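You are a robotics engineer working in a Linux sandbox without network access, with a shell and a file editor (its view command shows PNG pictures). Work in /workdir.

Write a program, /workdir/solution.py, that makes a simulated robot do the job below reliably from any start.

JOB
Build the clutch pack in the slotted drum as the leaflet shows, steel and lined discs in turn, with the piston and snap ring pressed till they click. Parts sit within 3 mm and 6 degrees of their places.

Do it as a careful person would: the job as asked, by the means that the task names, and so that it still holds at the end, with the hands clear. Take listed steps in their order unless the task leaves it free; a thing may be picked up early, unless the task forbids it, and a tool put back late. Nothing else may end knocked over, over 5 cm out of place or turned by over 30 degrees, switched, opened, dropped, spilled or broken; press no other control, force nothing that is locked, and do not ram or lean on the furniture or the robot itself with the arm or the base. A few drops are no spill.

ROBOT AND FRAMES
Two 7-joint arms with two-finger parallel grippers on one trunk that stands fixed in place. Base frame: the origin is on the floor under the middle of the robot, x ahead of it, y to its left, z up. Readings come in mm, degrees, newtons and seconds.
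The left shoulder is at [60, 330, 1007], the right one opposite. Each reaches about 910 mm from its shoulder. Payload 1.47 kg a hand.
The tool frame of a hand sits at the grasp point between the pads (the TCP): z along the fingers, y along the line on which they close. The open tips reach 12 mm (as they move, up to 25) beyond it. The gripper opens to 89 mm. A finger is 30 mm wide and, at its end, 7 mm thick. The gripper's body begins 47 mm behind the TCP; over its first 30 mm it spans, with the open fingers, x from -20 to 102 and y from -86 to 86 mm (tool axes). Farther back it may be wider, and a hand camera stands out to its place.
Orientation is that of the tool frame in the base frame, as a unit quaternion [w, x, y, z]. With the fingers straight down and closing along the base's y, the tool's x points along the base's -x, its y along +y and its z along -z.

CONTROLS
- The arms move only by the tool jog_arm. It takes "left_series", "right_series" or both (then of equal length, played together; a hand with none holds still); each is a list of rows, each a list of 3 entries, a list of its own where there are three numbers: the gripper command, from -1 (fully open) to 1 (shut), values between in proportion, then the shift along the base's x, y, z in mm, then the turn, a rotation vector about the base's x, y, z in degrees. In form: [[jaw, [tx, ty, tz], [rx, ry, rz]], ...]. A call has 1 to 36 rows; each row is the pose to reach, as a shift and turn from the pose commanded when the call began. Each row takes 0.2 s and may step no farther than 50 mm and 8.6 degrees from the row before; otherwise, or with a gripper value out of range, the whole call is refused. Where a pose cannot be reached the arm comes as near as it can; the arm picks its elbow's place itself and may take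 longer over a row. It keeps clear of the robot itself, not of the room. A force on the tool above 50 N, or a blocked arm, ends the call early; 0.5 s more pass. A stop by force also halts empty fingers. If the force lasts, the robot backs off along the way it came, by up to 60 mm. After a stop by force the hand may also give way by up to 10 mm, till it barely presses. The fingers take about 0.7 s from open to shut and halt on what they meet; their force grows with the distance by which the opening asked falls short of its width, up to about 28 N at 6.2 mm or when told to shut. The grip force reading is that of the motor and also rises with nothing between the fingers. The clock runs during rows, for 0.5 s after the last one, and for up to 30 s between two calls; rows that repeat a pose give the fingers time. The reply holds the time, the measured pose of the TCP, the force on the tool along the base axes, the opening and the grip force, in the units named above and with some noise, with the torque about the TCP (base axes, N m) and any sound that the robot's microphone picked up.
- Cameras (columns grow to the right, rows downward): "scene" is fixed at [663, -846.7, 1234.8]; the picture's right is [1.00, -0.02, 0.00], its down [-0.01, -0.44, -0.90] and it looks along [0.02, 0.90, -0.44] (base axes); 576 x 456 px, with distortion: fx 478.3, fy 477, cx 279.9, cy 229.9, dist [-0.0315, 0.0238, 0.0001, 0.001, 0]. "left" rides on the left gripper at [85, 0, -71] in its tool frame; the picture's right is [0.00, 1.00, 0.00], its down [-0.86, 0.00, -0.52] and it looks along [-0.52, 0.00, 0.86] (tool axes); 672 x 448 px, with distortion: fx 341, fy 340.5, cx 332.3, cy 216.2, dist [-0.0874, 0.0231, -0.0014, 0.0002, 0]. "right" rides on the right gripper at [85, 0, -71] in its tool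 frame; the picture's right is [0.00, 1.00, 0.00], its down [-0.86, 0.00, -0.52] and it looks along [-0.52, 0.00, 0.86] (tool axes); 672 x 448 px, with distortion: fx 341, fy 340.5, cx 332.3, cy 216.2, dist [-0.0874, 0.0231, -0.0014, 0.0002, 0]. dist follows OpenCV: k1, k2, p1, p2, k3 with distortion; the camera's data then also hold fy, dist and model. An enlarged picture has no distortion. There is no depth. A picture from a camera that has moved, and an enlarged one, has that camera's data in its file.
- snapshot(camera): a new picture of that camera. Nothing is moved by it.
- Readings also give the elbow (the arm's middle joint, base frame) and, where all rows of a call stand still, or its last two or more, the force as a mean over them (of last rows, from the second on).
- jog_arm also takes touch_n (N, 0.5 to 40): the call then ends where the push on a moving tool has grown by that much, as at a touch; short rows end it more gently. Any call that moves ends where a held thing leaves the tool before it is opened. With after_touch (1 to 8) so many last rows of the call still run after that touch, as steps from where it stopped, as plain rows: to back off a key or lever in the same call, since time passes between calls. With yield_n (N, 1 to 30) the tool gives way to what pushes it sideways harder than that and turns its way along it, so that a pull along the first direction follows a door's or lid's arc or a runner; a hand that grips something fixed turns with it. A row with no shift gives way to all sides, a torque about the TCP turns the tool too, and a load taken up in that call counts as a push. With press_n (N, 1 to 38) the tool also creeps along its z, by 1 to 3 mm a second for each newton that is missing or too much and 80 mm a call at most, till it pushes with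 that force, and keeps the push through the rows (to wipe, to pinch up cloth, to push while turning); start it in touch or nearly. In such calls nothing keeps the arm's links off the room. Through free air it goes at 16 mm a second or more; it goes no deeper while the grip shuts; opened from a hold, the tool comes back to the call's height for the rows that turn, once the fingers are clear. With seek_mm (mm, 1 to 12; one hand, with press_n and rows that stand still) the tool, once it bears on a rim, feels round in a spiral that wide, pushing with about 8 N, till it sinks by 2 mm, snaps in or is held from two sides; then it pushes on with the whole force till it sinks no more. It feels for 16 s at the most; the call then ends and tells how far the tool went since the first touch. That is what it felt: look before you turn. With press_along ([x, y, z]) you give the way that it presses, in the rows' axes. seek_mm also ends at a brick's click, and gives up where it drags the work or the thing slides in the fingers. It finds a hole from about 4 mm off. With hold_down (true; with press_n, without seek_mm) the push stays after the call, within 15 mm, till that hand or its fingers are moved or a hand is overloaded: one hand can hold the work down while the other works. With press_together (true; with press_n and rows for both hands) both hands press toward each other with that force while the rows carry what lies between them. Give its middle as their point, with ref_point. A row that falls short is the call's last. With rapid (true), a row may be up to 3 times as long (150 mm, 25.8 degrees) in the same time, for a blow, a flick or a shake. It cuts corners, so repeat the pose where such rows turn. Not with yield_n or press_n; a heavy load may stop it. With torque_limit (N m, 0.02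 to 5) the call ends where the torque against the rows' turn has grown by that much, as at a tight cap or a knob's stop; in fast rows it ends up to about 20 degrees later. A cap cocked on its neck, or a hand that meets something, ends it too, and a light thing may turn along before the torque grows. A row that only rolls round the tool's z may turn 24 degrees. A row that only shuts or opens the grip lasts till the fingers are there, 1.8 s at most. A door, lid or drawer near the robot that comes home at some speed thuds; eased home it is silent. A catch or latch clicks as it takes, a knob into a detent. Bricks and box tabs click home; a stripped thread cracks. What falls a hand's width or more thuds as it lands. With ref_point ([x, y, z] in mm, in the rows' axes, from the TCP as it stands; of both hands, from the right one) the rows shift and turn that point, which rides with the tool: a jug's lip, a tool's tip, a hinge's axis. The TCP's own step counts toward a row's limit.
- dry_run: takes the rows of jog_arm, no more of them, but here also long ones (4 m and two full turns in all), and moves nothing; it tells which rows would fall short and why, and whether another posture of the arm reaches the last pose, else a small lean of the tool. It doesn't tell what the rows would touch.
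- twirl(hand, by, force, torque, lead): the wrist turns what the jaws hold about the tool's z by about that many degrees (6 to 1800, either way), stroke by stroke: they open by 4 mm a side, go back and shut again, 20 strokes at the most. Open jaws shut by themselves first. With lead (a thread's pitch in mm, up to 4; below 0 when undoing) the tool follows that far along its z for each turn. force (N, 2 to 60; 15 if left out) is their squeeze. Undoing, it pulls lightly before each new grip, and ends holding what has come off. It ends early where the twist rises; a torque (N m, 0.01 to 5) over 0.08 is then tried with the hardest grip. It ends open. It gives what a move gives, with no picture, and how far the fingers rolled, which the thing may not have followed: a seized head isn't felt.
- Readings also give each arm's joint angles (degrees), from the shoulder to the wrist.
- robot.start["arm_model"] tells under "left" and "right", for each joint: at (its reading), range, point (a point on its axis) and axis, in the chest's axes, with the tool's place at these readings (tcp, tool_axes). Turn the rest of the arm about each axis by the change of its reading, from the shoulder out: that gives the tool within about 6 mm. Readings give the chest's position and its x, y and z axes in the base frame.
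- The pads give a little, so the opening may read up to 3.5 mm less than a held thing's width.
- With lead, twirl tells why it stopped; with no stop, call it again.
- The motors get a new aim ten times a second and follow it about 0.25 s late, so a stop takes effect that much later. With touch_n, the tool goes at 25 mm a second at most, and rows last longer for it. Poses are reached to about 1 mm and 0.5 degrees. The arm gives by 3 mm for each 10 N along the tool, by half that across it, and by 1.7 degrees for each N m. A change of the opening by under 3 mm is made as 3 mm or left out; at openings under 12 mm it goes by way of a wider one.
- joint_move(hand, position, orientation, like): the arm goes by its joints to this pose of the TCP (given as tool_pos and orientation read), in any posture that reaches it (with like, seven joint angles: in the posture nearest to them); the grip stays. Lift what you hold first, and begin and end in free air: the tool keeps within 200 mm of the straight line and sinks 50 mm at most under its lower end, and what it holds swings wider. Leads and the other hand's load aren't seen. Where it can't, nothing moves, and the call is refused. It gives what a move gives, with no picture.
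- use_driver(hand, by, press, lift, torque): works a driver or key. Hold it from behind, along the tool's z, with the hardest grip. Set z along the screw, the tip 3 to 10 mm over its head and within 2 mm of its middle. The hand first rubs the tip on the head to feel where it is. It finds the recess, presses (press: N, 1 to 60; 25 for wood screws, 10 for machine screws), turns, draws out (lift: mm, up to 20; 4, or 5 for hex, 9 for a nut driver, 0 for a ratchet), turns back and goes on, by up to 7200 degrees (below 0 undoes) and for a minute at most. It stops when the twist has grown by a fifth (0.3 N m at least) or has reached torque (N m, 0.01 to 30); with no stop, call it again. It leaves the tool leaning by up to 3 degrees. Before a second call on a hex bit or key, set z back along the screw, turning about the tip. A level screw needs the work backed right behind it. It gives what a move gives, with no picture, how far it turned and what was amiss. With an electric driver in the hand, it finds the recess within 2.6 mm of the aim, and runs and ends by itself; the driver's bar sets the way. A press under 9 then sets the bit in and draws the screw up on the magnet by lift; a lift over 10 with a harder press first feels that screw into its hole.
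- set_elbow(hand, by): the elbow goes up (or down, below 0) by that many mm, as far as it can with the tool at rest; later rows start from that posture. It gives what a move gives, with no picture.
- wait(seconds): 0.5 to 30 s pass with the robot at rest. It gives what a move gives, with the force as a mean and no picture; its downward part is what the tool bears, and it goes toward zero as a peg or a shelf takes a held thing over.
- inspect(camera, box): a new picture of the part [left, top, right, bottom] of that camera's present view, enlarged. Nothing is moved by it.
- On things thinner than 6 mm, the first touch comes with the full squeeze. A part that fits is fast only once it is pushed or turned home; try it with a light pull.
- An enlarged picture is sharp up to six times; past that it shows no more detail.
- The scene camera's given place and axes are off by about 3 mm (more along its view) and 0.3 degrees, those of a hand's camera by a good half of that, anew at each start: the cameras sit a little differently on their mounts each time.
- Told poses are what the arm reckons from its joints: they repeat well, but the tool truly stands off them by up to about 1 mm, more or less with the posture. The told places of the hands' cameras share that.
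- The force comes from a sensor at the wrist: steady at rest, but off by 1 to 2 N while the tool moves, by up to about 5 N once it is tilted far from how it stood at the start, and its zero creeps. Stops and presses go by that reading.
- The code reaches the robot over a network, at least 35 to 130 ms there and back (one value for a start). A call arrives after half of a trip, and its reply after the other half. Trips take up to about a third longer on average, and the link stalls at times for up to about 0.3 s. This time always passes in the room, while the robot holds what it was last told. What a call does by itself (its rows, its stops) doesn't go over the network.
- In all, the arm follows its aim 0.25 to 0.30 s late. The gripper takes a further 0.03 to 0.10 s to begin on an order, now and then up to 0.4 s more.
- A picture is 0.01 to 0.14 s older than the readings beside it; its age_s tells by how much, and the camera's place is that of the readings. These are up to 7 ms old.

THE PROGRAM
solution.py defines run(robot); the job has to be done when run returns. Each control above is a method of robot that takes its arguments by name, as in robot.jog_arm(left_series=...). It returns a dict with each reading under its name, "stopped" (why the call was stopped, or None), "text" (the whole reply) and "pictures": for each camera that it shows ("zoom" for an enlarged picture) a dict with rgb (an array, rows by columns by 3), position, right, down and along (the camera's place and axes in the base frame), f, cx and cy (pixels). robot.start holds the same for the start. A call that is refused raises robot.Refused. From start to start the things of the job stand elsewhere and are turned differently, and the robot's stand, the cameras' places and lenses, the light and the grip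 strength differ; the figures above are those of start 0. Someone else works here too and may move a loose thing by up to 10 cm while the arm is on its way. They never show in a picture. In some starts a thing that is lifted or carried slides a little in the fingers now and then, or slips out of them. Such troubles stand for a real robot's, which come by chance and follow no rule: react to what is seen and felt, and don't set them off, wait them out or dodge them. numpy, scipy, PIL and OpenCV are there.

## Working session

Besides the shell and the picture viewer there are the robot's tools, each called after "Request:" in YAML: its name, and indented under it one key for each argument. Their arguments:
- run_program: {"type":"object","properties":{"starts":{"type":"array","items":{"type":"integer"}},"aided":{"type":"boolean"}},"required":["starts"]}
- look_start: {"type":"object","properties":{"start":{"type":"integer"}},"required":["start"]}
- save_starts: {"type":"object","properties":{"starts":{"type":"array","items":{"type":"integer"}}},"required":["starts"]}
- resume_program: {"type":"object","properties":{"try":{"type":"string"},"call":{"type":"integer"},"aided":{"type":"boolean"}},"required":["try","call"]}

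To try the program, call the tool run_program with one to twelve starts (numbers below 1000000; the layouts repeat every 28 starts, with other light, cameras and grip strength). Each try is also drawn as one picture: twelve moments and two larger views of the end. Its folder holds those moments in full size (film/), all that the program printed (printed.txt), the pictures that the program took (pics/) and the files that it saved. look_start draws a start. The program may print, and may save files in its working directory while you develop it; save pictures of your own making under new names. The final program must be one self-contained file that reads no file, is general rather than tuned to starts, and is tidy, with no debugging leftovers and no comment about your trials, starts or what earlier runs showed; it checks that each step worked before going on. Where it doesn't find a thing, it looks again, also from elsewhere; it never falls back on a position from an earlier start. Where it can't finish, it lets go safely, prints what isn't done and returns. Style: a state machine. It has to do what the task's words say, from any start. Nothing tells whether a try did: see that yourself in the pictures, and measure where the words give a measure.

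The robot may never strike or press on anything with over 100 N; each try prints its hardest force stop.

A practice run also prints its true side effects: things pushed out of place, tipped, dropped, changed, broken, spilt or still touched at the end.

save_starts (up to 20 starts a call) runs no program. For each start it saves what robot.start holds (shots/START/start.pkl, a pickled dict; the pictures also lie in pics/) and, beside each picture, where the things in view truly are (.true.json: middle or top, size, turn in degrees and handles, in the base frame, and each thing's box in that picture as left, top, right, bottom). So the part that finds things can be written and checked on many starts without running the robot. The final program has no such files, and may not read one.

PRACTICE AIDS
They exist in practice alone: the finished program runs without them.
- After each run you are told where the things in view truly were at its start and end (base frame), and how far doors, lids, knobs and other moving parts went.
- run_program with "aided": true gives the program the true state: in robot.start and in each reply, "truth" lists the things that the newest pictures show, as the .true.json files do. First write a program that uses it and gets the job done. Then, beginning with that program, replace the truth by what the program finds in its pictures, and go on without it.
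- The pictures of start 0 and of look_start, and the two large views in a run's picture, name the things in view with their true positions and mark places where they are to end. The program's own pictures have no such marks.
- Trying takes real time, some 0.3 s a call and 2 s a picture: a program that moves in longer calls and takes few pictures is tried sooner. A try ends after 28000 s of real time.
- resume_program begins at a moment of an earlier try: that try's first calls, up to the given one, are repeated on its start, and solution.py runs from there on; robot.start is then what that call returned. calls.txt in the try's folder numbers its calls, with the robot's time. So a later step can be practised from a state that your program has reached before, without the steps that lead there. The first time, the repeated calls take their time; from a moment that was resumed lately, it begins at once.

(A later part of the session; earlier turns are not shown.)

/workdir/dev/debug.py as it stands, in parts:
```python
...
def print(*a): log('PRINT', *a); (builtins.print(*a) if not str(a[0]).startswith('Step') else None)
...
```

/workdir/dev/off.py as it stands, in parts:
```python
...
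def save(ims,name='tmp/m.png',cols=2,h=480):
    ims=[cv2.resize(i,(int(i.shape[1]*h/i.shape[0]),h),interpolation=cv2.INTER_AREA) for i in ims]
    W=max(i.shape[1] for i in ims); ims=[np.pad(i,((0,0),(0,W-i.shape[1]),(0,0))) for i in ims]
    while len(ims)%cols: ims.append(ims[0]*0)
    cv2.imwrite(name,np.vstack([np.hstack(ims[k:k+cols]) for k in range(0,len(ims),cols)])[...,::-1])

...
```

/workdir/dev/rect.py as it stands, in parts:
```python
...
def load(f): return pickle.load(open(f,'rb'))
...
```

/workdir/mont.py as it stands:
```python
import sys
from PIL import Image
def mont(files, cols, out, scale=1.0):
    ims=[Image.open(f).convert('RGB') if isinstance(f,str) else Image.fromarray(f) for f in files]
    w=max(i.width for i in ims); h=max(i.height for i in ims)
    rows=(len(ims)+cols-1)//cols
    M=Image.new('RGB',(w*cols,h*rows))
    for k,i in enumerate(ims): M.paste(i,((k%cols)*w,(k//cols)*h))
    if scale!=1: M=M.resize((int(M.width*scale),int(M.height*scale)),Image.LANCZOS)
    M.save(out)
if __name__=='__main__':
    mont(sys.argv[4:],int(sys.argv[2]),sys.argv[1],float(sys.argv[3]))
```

View /workdir/runs/051_start21/film.png

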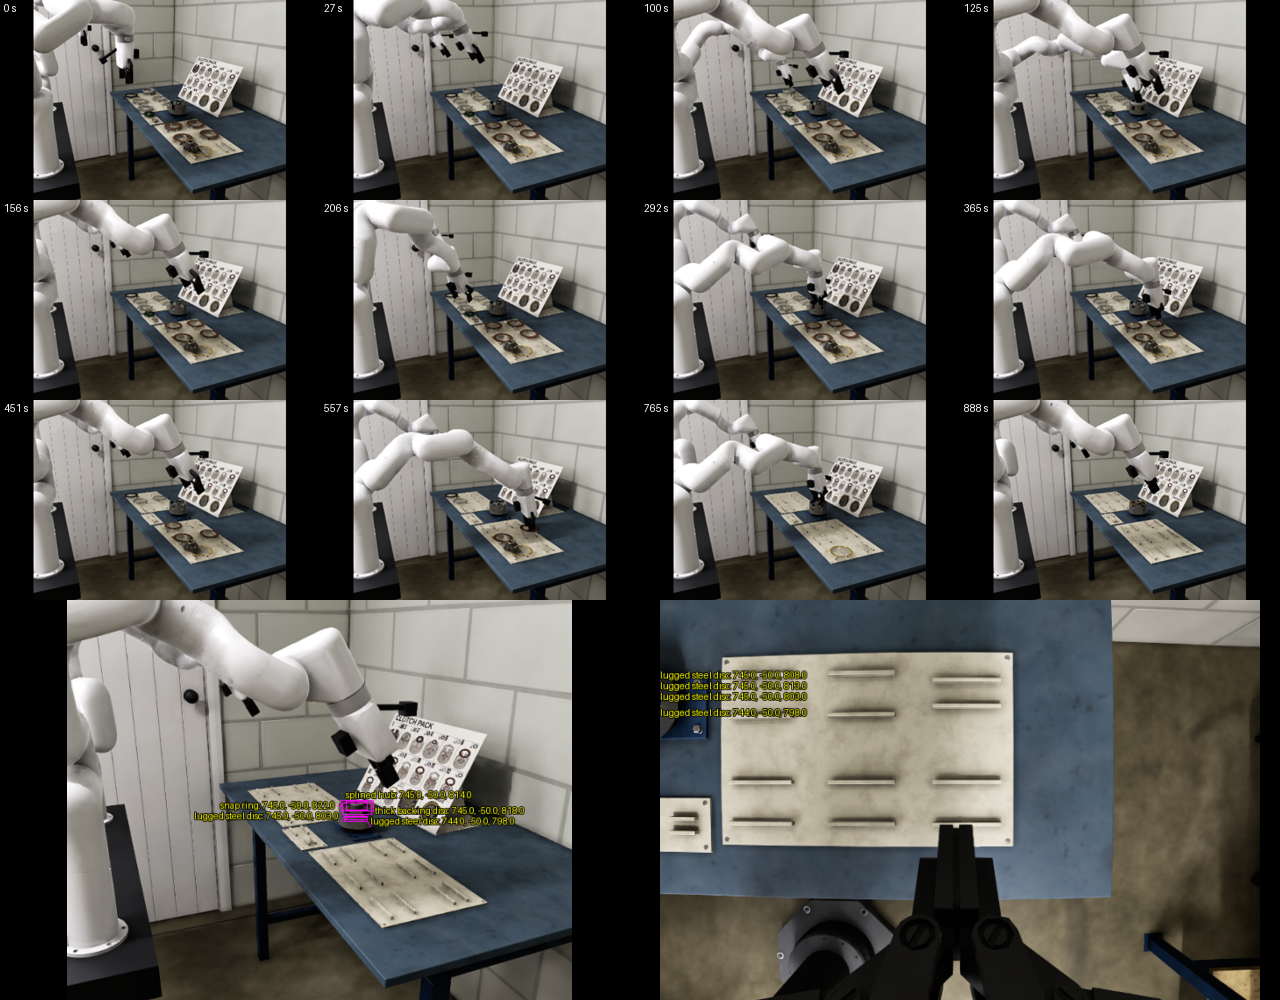

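```bash
cd /workdir; ls runs/051_start21 runs/051_start21/film; ls runs/051_start21/pics | wc -l; ls runs/051_start21/pics | head -80; head -30 runs/051_start21/calls.txt
```

```text
runs/051_start21:
calls.txt
film
film.png
pics
printed.txt
solution.py

runs/051_start21/film:
00_0s.png
01_27s.png
02_100s.png
03_125s.png
04_156s.png
05_206s.png
06_292s.png
07_365s.png
08_451s.png
09_557s.png
10_765s.png
11_888s.png
248
000_left.json
000_left.png
000_right.json
000_right.png
000_scene.json
000_scene.png
003_zoom.json
003_zoom.png
007_zoom.json
007_zoom.png
009_zoom.json
009_zoom.png
012_zoom.json
012_zoom.png
014_zoom.json
014_zoom.png
017_zoom.json
017_zoom.png
021_zoom.json
021_zoom.png
023_zoom.json
023_zoom.png
025_zoom.json
025_zoom.png
028_zoom.json
028_zoom.png
032_zoom.json
032_zoom.png
034_zoom.json
034_zoom.png
038_zoom.json
038_zoom.png
041_zoom.json
041_zoom.png
045_zoom.json
045_zoom.png
047_zoom.json
047_zoom.png
050_zoom.json
050_zoom.png
056_zoom.json
056_zoom.png
059_zoom.json
059_zoom.png
107_zoom.json
107_zoom.png
109_zoom.json
109_zoom.png
140_zoom.json
140_zoom.png
142_zoom.json
142_zoom.png
145_zoom.json
145_zoom.png
150_zoom.json
150_zoom.png
152_zoom.json
152_zoom.png
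182_zoom.json
182_zoom.png
184_zoom.json
184_zoom.png
187_zoom.json
187_zoom.png
189_zoom.json
189_zoom.png
191_zoom.json
191_zoom.png
196_zoom.json
196_zoom.png
199_zoom.json
199_zoom.png
228_zoom.json
228_zoom.png
230_zoom.json
230_zoom.png
234_zoom.json
234_zoom.png
236_zoom.json
236_zoom.png
1 3.9 s joint_move
2 4.7 s jog_arm
3 4.8 s inspect
4 7.9 s joint_move
5 8.8 s jog_arm
6 8.9 s inspect
7 12.7 s jog_arm
8 12.8 s inspect
9 15.2 s jog_arm
10 15.3 s inspect
11 17.8 s jog_arm
12 18.0 s inspect
13 20.4 s jog_arm
14 20.5 s inspect
15 22.8 s jog_arm
16 26.6 s jog_arm
17 26.6 s inspect
18 29.1 s jog_arm
19 29.1 s inspect
20 31.6 s jog_arm
21 31.6 s inspect
22 34.0 s jog_arm
23 34.1 s inspect
24 36.4 s jog_arm
25 44.4 s jog_arm
26 44.5 s inspect
27 46.4 s jog_arm
28 46.4 s inspect
29 51.3 s jog_arm
30 55.3 s jog_arm
```

```bash
cd /workdir; cat > dev/ends.py <<'EOF'
import sys, glob, json, os, numpy as np, cv2
from PIL import Image
run = sys.argv[1]
dirs = sorted(glob.glob(f'runs/{run}_start*'), key=lambda d: int(d.split('start')[-1]))
tiles = []
for d in dirs:
    z = sorted(glob.glob(d + '/pics/*_zoom.png'), key=lambda f: int(os.path.basename(f).split('_')[0]))
    row = []
    for k in (-15, -1):
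        im = np.array(Image.open(z[k]).convert('RGB').resize((300, 300)))
        cv2.putText(im, d.split('start')[-1] + ' ' + os.path.basename(z[k])[:3], (4, 18), 0, 0.6, (255, 255, 0), 2)
        row.append(im)
    tiles.append(np.hstack(row))
while len(tiles) % 3: tiles.append(tiles[0] * 0)
Image.fromarray(np.vstack([np.hstack(tiles[i:i + 3]) for i in range(0, len(tiles), 3)])).save('tmp/m.png')
EOF
python3 dev/ends.py 051
```

```text
(no output)
```

View /workdir/tmp/m.png

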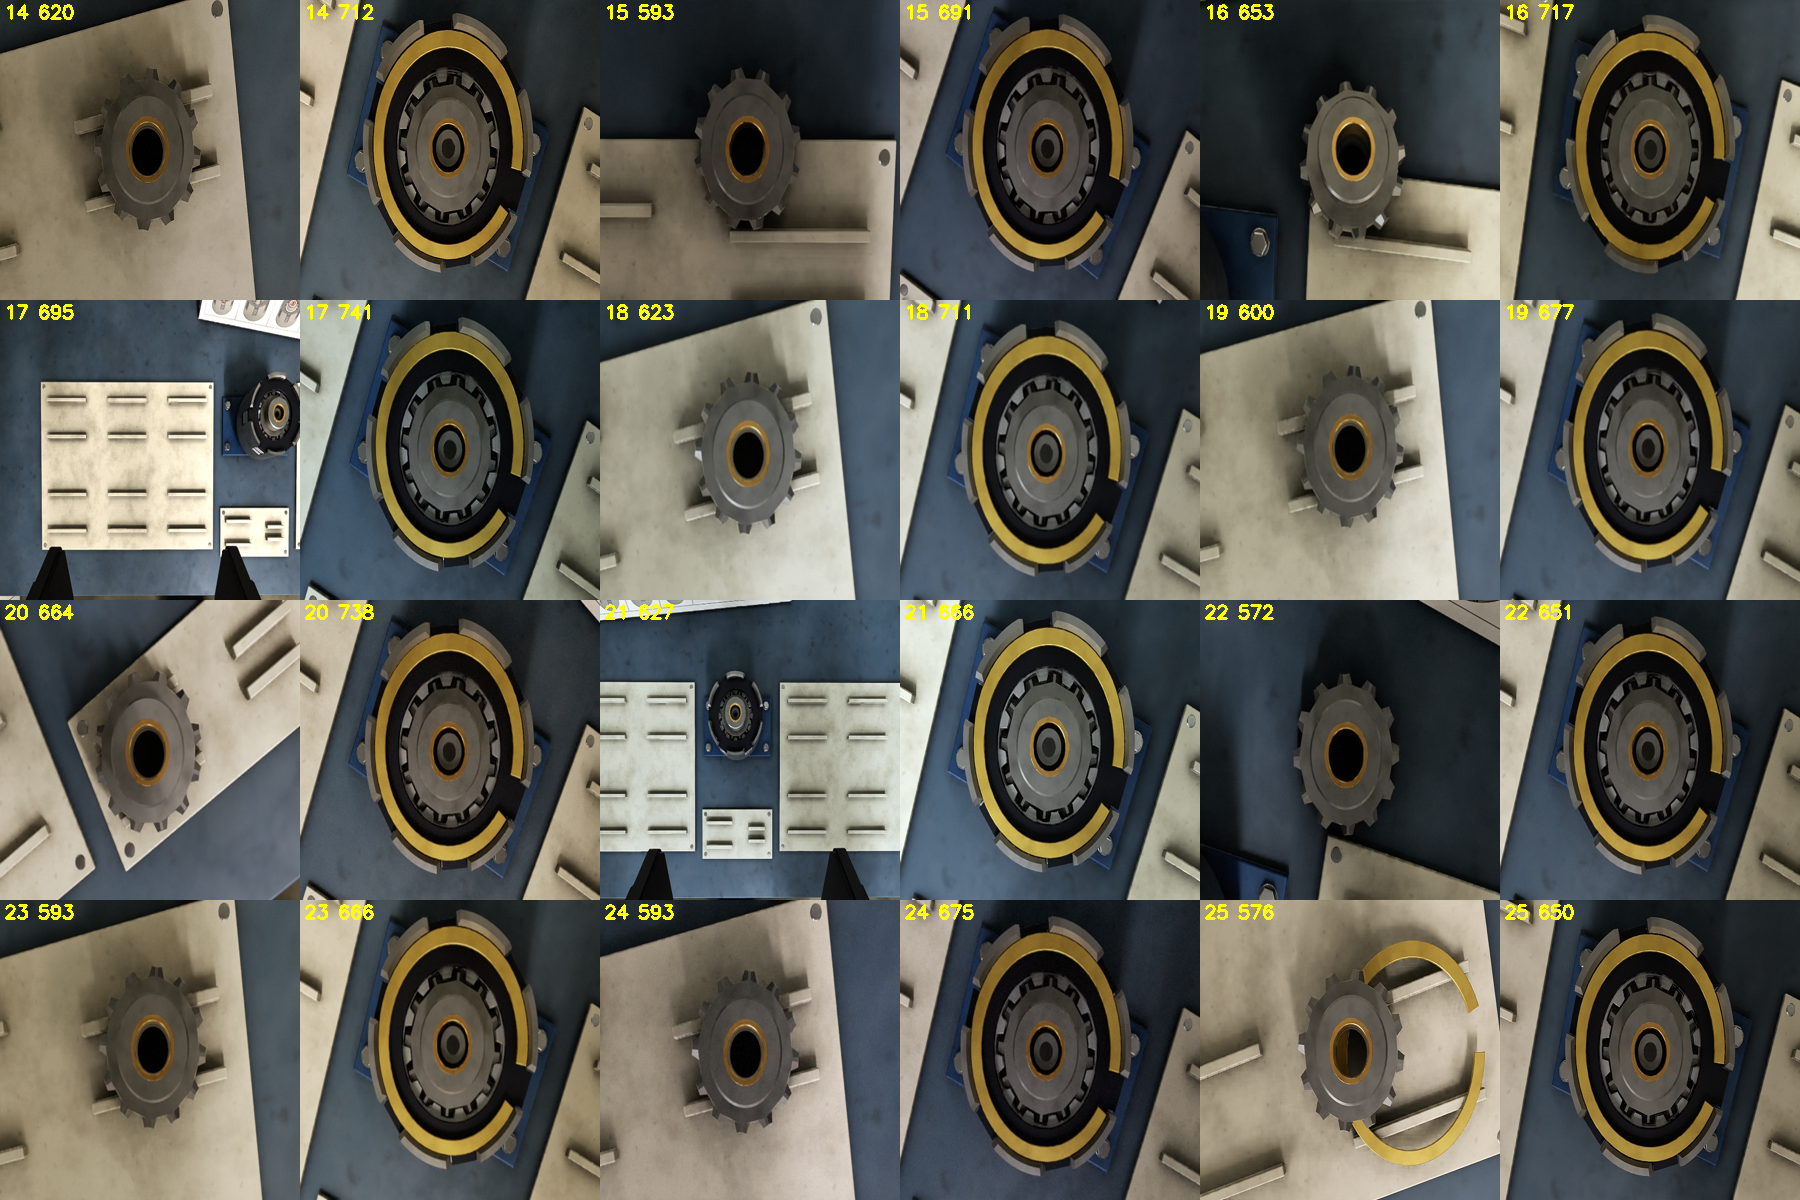

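```bash
cd /workdir; python3 - <<'EOF'
import glob, json, os, numpy as np, cv2
from PIL import Image
for s, y in ((21, -50), (25, -100)):
    d = f'runs/051_start{s}'
    z = sorted(glob.glob(d + '/pics/*_zoom.json'), key=lambda f: int(os.path.basename(f).split('_')[0]))
    out = []
    for f in z:
        j = json.load(open(f))
        im = Image.open(f[:-4] + 'png')
        A = np.array([j['right'], j['down'], j['along']]); e = np.array(j['position'])
        r = np.array([(im.size[0] / 2 - j['cx']) / j['f'], (im.size[1] / 2 - j['cy']) / j['f'], 1]) @ A
        p = e + r * (810 - e[2]) / r[2]
        if np.hypot(p[0] - 745, p[1] - y) < 12 and 190 < e[2] - 810 < 215 or np.hypot(p[0] - 745, p[1] - y) < 12 and abs(np.linalg.norm(e - p) - 200) < 25:
            out.append(f)
    print(s, [os.path.basename(f)[:3] for f in out])
    tiles = []
    for f in out[-16:]:
        im = np.array(Image.open(f[:-4] + 'png').convert('RGB').resize((225, 225)))
        cv2.putText(im, f'{s} ' + os.path.basename(f)[:3], (4, 18), 0, 0.6, (255, 255, 0), 2)
        tiles.append(im)
    while len(tiles) % 8: tiles.append(tiles[0] * 0)
    np.save(f'tmp/t{s}.npy', np.vstack([np.hstack(tiles[i:i + 8]) for i in range(0, len(tiles), 8)]))
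Image.fromarray(np.vstack([np.load('tmp/t21.npy'), np.load('tmp/t25.npy')])).save('tmp/m.png')
EOF
```

```text
21 ['032', '038', '109', '184', '230', '274', '317', '356', '397', '435', '472', '507', '541', '572', '625', '664', '666']
25 ['032', '038', '125', '190', '235', '277', '318', '360', '400', '437', '474', '509', '542', '573', '626', '650']
```

View /workdir/tmp/m.png

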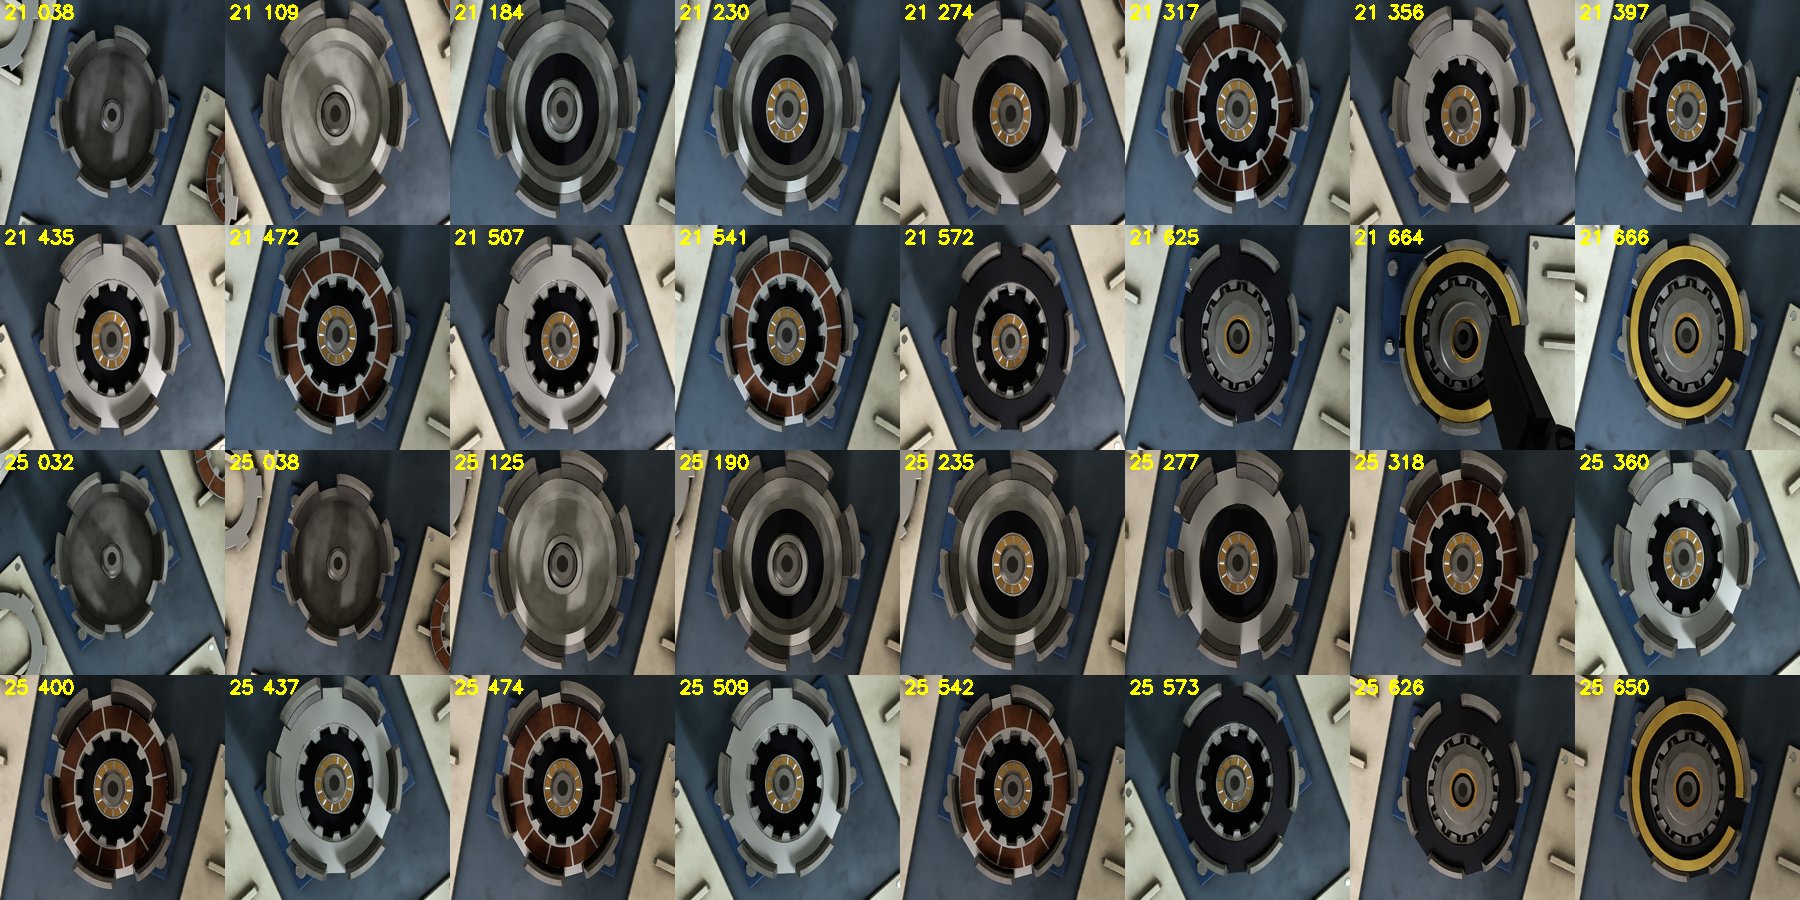

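```bash
cd /workdir; python3 - <<'EOF'
import glob, json, os, numpy as np, cv2
from PIL import Image
d = 'runs/051_start21'
tiles = []
for n in ('140', '142', '145', '150', '152', '182'):
    im = np.array(Image.open(f'{d}/pics/{n}_zoom.png').convert('RGB')).astype(np.float32)
    im = (255 * (im / 255) ** 0.5).astype(np.uint8)
    im = cv2.resize(im, (600, 500))
    cv2.putText(im, n, (4, 18), 0, 0.6, (255, 255, 0), 2)
    tiles.append(im)
Image.fromarray(np.vstack([np.hstack(tiles[:3]), np.hstack(tiles[3:])])).save('tmp/m.png')
EOF
ls shots | head -30; python3 - <<'EOF'
import json,glob
f=sorted(glob.glob('/workdir/shots/0/pics/*scene*.true.json'))
print(f)
for t in (json.load(open(f[0])) if f else []):
    print(t)
EOF
```

```text
0
1
10
11
12
13
2
3
4
5
6
7
8
9
['/workdir/shots/0/pics/000_scene.true.json']
time_s
things
```

View /workdir/tmp/m.png

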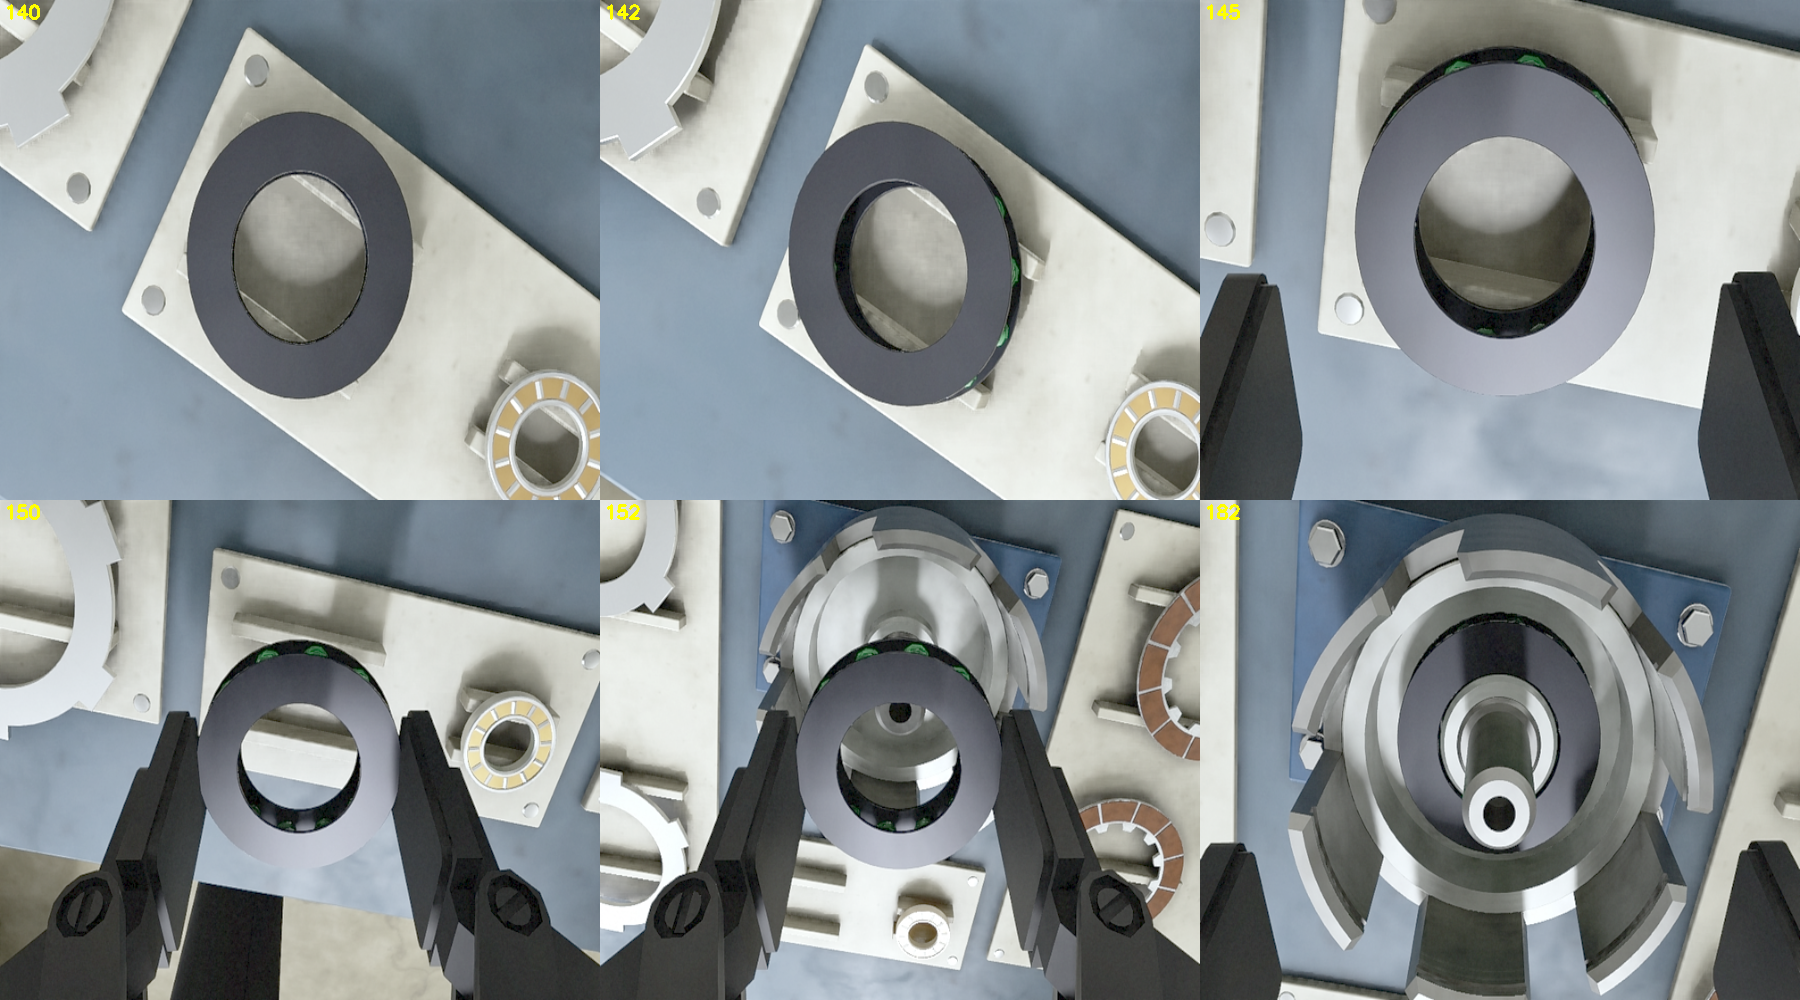

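```bash
cd /workdir; cat dev/off.py; cat dev/debug.py; cat runs/051_start21/pics/150_zoom.json; ls runs/050_start140 | head; grep -n -i spring runs/050_start140/log.txt | head -20
```

```text
import sys,glob,pickle,time,os; sys.path.insert(0,'/workdir')
from mont import mont
for _f in sorted(glob.glob('/workdir/src/*.py')): exec(compile(open(_f).read(),_f,'exec'))
np.set_printoptions(precision=2,suppress=True,linewidth=170)
def _pose(st,h):
    q=st[h+'_orientation']; return Pose(st[h+'_tool_pos'],Rotation.from_quat([q[1],q[2],q[3],q[0]]).as_matrix())
def load_view(f,off=None):
    d=pickle.load(open(f,'rb')); st=d['state']; pic=d['pic']
    h=min(('left','right'),key=lambda h:np.linalg.norm(np.array(st[h+'_tool_pos'])-pic['position']))
    v=View(pic,_pose(st,h),st[h+'_grip_width'],np.zeros(3) if off is None else off[h]); v.hand=h; v.pic=pic; v.w=st[h+'_grip_width']; return v
NAMES={'apply piston':PISTON,'return spring pack':SPRING,'needle thrust race':RACE,'lugged steel disc':STEEL,'lined disc':LINED,'thick backing disc':BACKING,'splined hub':HUB,'snap ring':SNAP,'slotted drum':DRUM}
def draw(view,things,screens=(),gain=1.4,mask=True):
    im=np.clip(255*(view.rgb/255.)**(1/gain),0,255).astype(np.uint8).copy()
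    if mask:
        e=cv2.morphologyEx(view.free,cv2.MORPH_GRADIENT,np.ones((2,2),np.uint8))>0; im[e]=(255,0,255)
    for t in things:
        p,_,tell=visible_edges(t.kind,t.pose,view,screens)
        for (u,v),k in zip(view.pixels(p),tell): cv2.circle(im,(int(u*8),int(v*8)),7,(0,255,255) if k else (0,255,0),-1,cv2.LINE_AA,3)
        u,v=view.pixels(t.pose.c); cv2.putText(im,f'{t.kind.name[:5]} {t.score:.2f}',(int(u)-30,int(v)),0,.45,(255,60,60),1)
    return im
RUNS=sorted(glob.glob('/workdir/runs/010_start*'))+['/workdir/runs/009_start8']

_casts={}
def cast_of(run,tool,off):
    if run not in _casts:
        P={}
        for f in sorted(glob.glob(f'/workdir/runs/{run}/v*.pkl'))[:14]:
            p,j,c,R,o,of,tr=pickle.load(open(f,'rb')); p['rgb']=cv2.imdecode(j,1)[...,::-1]
            if abs(p['position'][2]-1180)<8: P.setdefault(tuple(of),[]).append(p)
        _casts[run]={k:colour_cast(v) for k,v in P.items()}
    return _casts[run].get(tuple(off),np.zeros(3))
def lv(run,n):
    p,j,c,R,o,off,tr=pickle.load(open(f'/workdir/runs/{run}/v{n:04d}.pkl','rb'))
    p['rgb']=cv2.imdecode(j,1)[...,::-1]; v=View(p,Pose(c,R),o,off,p['cast'] if 'cast' in p else cast_of(run,c,off)); v.truth=tr; v.pic=p; v.w=o; return v
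def save(ims,name='tmp/m.png',cols=2,h=480):
    ims=[cv2.resize(i,(int(i.shape[1]*h/i.shape[0]),h),interpolation=cv2.INTER_AREA) for i in ims]
    W=max(i.shape[1] for i in ims); ims=[np.pad(i,((0,0),(0,W-i.shape[1]),(0,0))) for i in ims]
    while len(ims)%cols: ims.append(ims[0]*0)
    cv2.imwrite(name,np.vstack([np.hstack(ims[k:k+cols]) for k in range(0,len(ims),cols)])[...,::-1])

import io
def ls(run,call,name=None):
    S=pickle.load(open(f'/workdir/runs/{run}/states.pkl','rb'))
    data=[s for s in S if s[0]==call and name in (None,s[1])][0][2]
    class U(pickle.Unpickler):
        def persistent_load(s,p): return {'kind':lambda n:[k for k in NAMES.values() if k.name==n][0],'robot':lambda n:None,'cls':lambda n:globals()[n],'zeros':lambda n:np.zeros(n,np.uint8)}[p[0]](p[1])
    j=object.__new__(Job); j.__dict__.update(U(io.BytesIO(data)).load()); return j
LOOSE_KINDS = (PISTON, SPRING, RACE, STEEL, LINED, BACKING, HUB, SNAP)


# ======== development layer ========
import builtins, pickle, time, traceback
_log = open('log.txt', 'w', buffering=1)
def log(*a): builtins.print(*a, file=_log)
def print(*a): log('PRINT', *a); (builtins.print(*a) if not str(a[0]).startswith('Step') else None)
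np.set_printoptions(precision=1, suppress=True, linewidth=170)
NAMES = {'apply piston': PISTON, 'return spring pack': SPRING, 'needle thrust race': RACE, 'lugged steel disc': STEEL, 'lined disc': LINED, 'thick backing disc': BACKING, 'splined hub': HUB, 'snap ring': SNAP, 'slotted drum': DRUM}
DBG = {'truth': [], 'n': 0, 't': 0, 'views': [], 'pics': 0}
class Spy:
    def __init__(s, r): s.r = r; s.start = r.start; s.Refused = r.Refused
    def __getattr__(s, name):
        def call(**kw):
            rep = getattr(s.r, name)(**kw); DBG['n'] += 1; DBG['last'] = rep; DBG['t'] = rep.get('time', DBG['t'])
            if rep.get('truth') is not None and rep.get('pictures'): DBG['truth'] = rep['truth']
            if name == 'jog_arm':
                h = 'left' if 'left_series' in kw else 'right'
                extra = {k[:14]: str(v)[-170:] for k, v in rep.items() if not k.startswith(('left', 'right', 'chest', 'stopped in')) and k not in ('text', 'pictures', 'truth', 'time') and v is not None}
                opts = {k: v for k, v in kw.items() if 'series' not in k and k != 'press_along'}
                if 'stopped' in extra: extra['stopped'] = 'touch' if 'as much as was asked' in rep['stopped'] else rep['stopped'][8:200]
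                f = np.array(rep[h + '_force']); quiet = np.linalg.norm(f - DBG.get('f', 0)) < 0.7 and abs(rep[h + '_grip_width'] - DBG.get('w', 0)) < 1
                if extra or (opts or len(kw[h + '_series']) == 1) and not quiet:
                    DBG['f'], DBG['w'] = f, rep[h + '_grip_width']
                    log(f"   #{DBG['n']} {h[0]}", *opts, *rep[h + '_tool_pos'], 'F', *rep[h + '_force'], 'w', rep[h + '_grip_width'], 'g', rep[h + '_finger_force'], extra or '')
            return rep
        return call
def vs_truth(t):
    mid = t.pose.world([0, 0, -t.kind.height / 2])
    c = [u for u in DBG['truth'] if NAMES.get(u['name']) is t.kind]
    if not c: return ''
    u = min(c, key=lambda u: np.linalg.norm(mid - u['centre']))
    return f"TRUE {u['centre']} t{u['tilt']} y{u['yaw']:.0f} err {mid - u['centre']}"
def show(t): return 'None' if t is None else f"{t.kind.name[:6]} {t.pose.c} t{t.pose.tilt:.1f} y{t.pose.yaw:.1f} s{t.score:.2f}"
def showg(g):
    if g is None: return 'no grasp'
    return f"{g.side[0]} lean {np.degrees(np.arccos(-g.tool.R[2, 2])):.0f} depth {-g.tool.world([-15, 0, tip_reach(g.meeting)])[2]:.0f} w{g.meeting}{' band' if g.holding == 0 and abs(g.tool.c[0]) + abs(g.tool.c[1]) > 28 else ''} cost {g.cost:.1f}"
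import io
STATES = ('choose', 'examine', 'approach', 'take', 'carry', 'lower', 'let_go', 'check', 'press', 'survey', 'put_back', 'recover', 'nudge')
_states = []
def _make(name): return object.__new__(globals()[name])
class _P(pickle.Pickler):
    def persistent_id(s, o):
        if isinstance(o, Kind): return ('kind', o.name)
        if isinstance(o, Spy): return ('robot', 0)
        if isinstance(o, type) and o.__name__ in ('Pose', 'Thing', 'Grasp', 'Hand', 'Station', 'Job'): return ('cls', o.__name__)
        if isinstance(o, dict) and 'left_tool_pos' in o: return ('zeros', 1)
        if isinstance(o, np.ndarray) and o.size > 1e5: return ('zeros', o.shape)
def dump_state(job):
    f = io.BytesIO(); _P(f).dump(job.__dict__); return f.getvalue()
def load_state(data, robot):
    class U(pickle.Unpickler):
        def persistent_load(s, p):
            return {'kind': lambda n: [k for k in NAMES.values() if k.name == n][0], 'robot': lambda n: robot, 'cls': lambda n: globals()[n], 'zeros': lambda n: np.zeros(n, np.uint8)}[p[0]](p[1])
    return U(io.BytesIO(data)).load()
RESUME = None
def _wrap(name):
    f = getattr(Job, name)
    def g(self, *a):
        state = name not in ('find_in_hand', 'find_in_drum', 'measure_drum')
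        if state: log(f"#{DBG['n']} t={DBG['t']:.0f} {name}")
        if name in STATES: _states.append((DBG['n'], name, dump_state(self))); pickle.dump(_states, open('states.pkl', 'wb'))
        before = self.thing and self.thing.pose
        t0 = time.process_time(); r = f(self, *a); cpu = time.process_time() - t0
        if name == 'survey' and self.station: log('   ', *[f"{t.kind.name[:4]}{self.station.frame.local(t.pose.c).round().astype(int).tolist()}t{t.pose.tilt:.0f}s{t.score:.2f}".replace(' ','') for t in self.loose])
        if name == 'prepare': log('   ', [h.offset for h in self.hands.values()])
        if name == 'survey' and self.searches == 1: log('    cast', [np.round(100 * h.cast) for h in self.hands.values()])
        if name == 'measure_drum': log('    drum', r, [h.drum_place for h in self.hands.values()], self.station and round(self.station.frame.yaw, 2))
        pass
        if name == 'examine': log('   ', show(self.thing), vs_truth(self.thing), showg(self.grasp), f'dir {heading((self.thing.pose @ self.grasp.tool).R[:, 0]):.0f}' if self.grasp else '')
        if name == 'approach': log('    close', self.thing.kind.name[:4], self.thing.pose.c - before.c, round(self.thing.pose.yaw - before.yaw, 1), vs_truth(self.thing).split('err')[-1])
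        if name == 'find_in_hand':
            if self.held is None: log('    NOT HELD', vs_truth(Thing(self.thing.kind, self.hand.pose @ a[0])))
            else:
                d = self.grasp.tool @ self.held; t = Thing(self.thing.kind, self.hand.pose @ self.held)
                log('    held', d.c, turn_between(np.eye(3), d.R), f's{agreement(t.kind, t.pose, [r])[0]:.2f} tilt {t.pose.tilt:.1f} yaw {t.pose.yaw:.1f}', vs_truth(t))
        if name == 'carry' and self.release is not None and self.held is not None: log(f"    drop {(self.release @ self.held).c[2] - self.seat.c[2]:.1f} dir {heading(self.release.R[:, 0]):.0f} to", self.release.c)
        if name == 'find_in_drum':
            log('    seen', show(r), r and (r.pose.c - self.station.seat().c), vs_truth(r or Thing(self.due, self.station.seat())))
        if name == 'press': log('    pressed', r.__name__)
        if cpu > 4: log(f'    cpu {cpu:.0f}')
        return r
    g.__name__ = name; setattr(Job, name, g)
for _n in [n for n, f in vars(Job).items() if callable(f) and n not in ('__init__', 'run', 'lifted', 'travel', 'use', 'park', 'look_from_above', 'look_aslant', 'drum_shift', 'sits_well')]: _wrap(_n)
_fd = Station.follow_drum
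def _follow(self, views, part):
    a = self.drum.pose; r = _fd(self, views, part); b = self.drum.pose; screens = [part, *self.contents()]
    log('    drum', b.c, f'y{b.yaw:.1f}', 'moved', b.c - a.c if b is not a else 'REJECTED', 's%.2f n%d' % agreement(DRUM, b, views, screens), vs_truth(self.drum)[:36])
    return r
_rock = Hand.rock
def _rk(self, point, swing, end=0.0):
    log(f'    rock {swing} {end:.1f}'); _rock(self, point, swing, end)
Hand.rock = _rk
Station.follow_drum = _follow
_play = Hand.play
def _pl(self, poses, **o):
    r = _play(self, poses, **o); rep = DBG['last']
    d = self.pose.c - poses[-1].c
    if not rep.get('stopped') and 'press_n' not in o and (self.stopped or np.linalg.norm(d) > 1.5 + 1.2 * np.linalg.norm(self.force)):
        log(f"    #{DBG['n']} ASTRAY", self.aim is not poses[-1], d, turn_between(poses[-1].R, self.pose.R), f'stretch {stretch(self.side, poses[-1].c, poses[-1].R):.0f}', rep[self.side + '_joint angles'], rep[self.side + '_elbow'], [l for l in rep['text'].split('\n') if not l.startswith(('left_', 'right_', 'chest', 'time', 'left joints', 'right joints'))])
    return r
Hand.play = _pl
_View = View.__init__
_picture = Hand.picture
def _pic(self, box):
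    p = _picture(self, box); p['n'] = DBG['n']; p['truth'] = DBG['truth']; return p
Hand.picture = _pic
def _view(self, picture, tool, opening, offset=np.zeros(3), cast=np.zeros(3)):
    _View(self, picture, tool, opening, offset, cast)
    p = {k: v for k, v in picture.items() if k not in ('rgb', 'truth')}; p['cast'] = cast
    pickle.dump((p, cv2.imencode('.jpg', self.rgb[..., ::-1], [1, 96])[1], tool.c, tool.R, opening, offset, picture['truth']), open(f"v{picture['n']:04d}.pkl", 'wb'))
View.__init__ = _view
def run(robot):
    t0 = time.time(); spy = Spy(robot)
    if RESUME: spy.start = {**spy.start, 'pictures': {s: robot.snapshot(camera=s)['pictures'][s] for s in SHOULDERS}}
    job = Job(spy)
    if RESUME:
        DBG['n'], name, data = min(RESUME, key=lambda r: sum(np.linalg.norm(h.pose.c - job.hands[s].pose.c) + np.abs(h.force - job.hands[s].force).sum() for s, h in load_state(r[2], None)['hands'].items()))
        DBG['n'] += 2; old = load_state(data, job.hands['left'].robot)
        for side, h in old['hands'].items(): h.__dict__ = {**job.hands[side].__dict__, **h.__dict__}
        for h in old['hands'].values():
            if 'drum' in h.__dict__: h.drum_place = h.drum.c
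        DBG['last'] = robot.start
        job.__dict__.update(old); job.prepare = getattr(job, name)
    try: job.run()
    except Exception: log(traceback.format_exc()); raise
    log('real', round(time.time() - t0), 'cpu', round(time.process_time()))
{"position": [657.8, -0.5, 897.0], "right": [0.1837, -0.9829, -0.0125], "down": [-0.9092, -0.1747, 0.3778], "along": [-0.3735, -0.0581, -0.9259], "f": 449.0, "cx": 335.7, "cy": 135.3, "age_s": 0.046}calls.txt
film
film.png
log.txt
pics
printed.txt
solution.py
states.pkl
v0003.pkl
v0006.pkl
60:    spring [591.2  75.4 771.1] t0.4 y0.1 s0.80 TRUE [591.0, 77.0, 766.0] t0 y-91 err [ 0.2 -1.6  0.6] l lean 15 depth 10 w59 cost 6.5 dir -10
78:    seen spring [745.   47.7 793.1] t2.4 y0.0 s0.73 [ 0.4 -0.7 -1.1] TRUE [745.0, 49.0, 789.0] t0 y-91 err [-0.  -1.2 -0.4]
80:PRINT Step 2: the spring pack is in.
```

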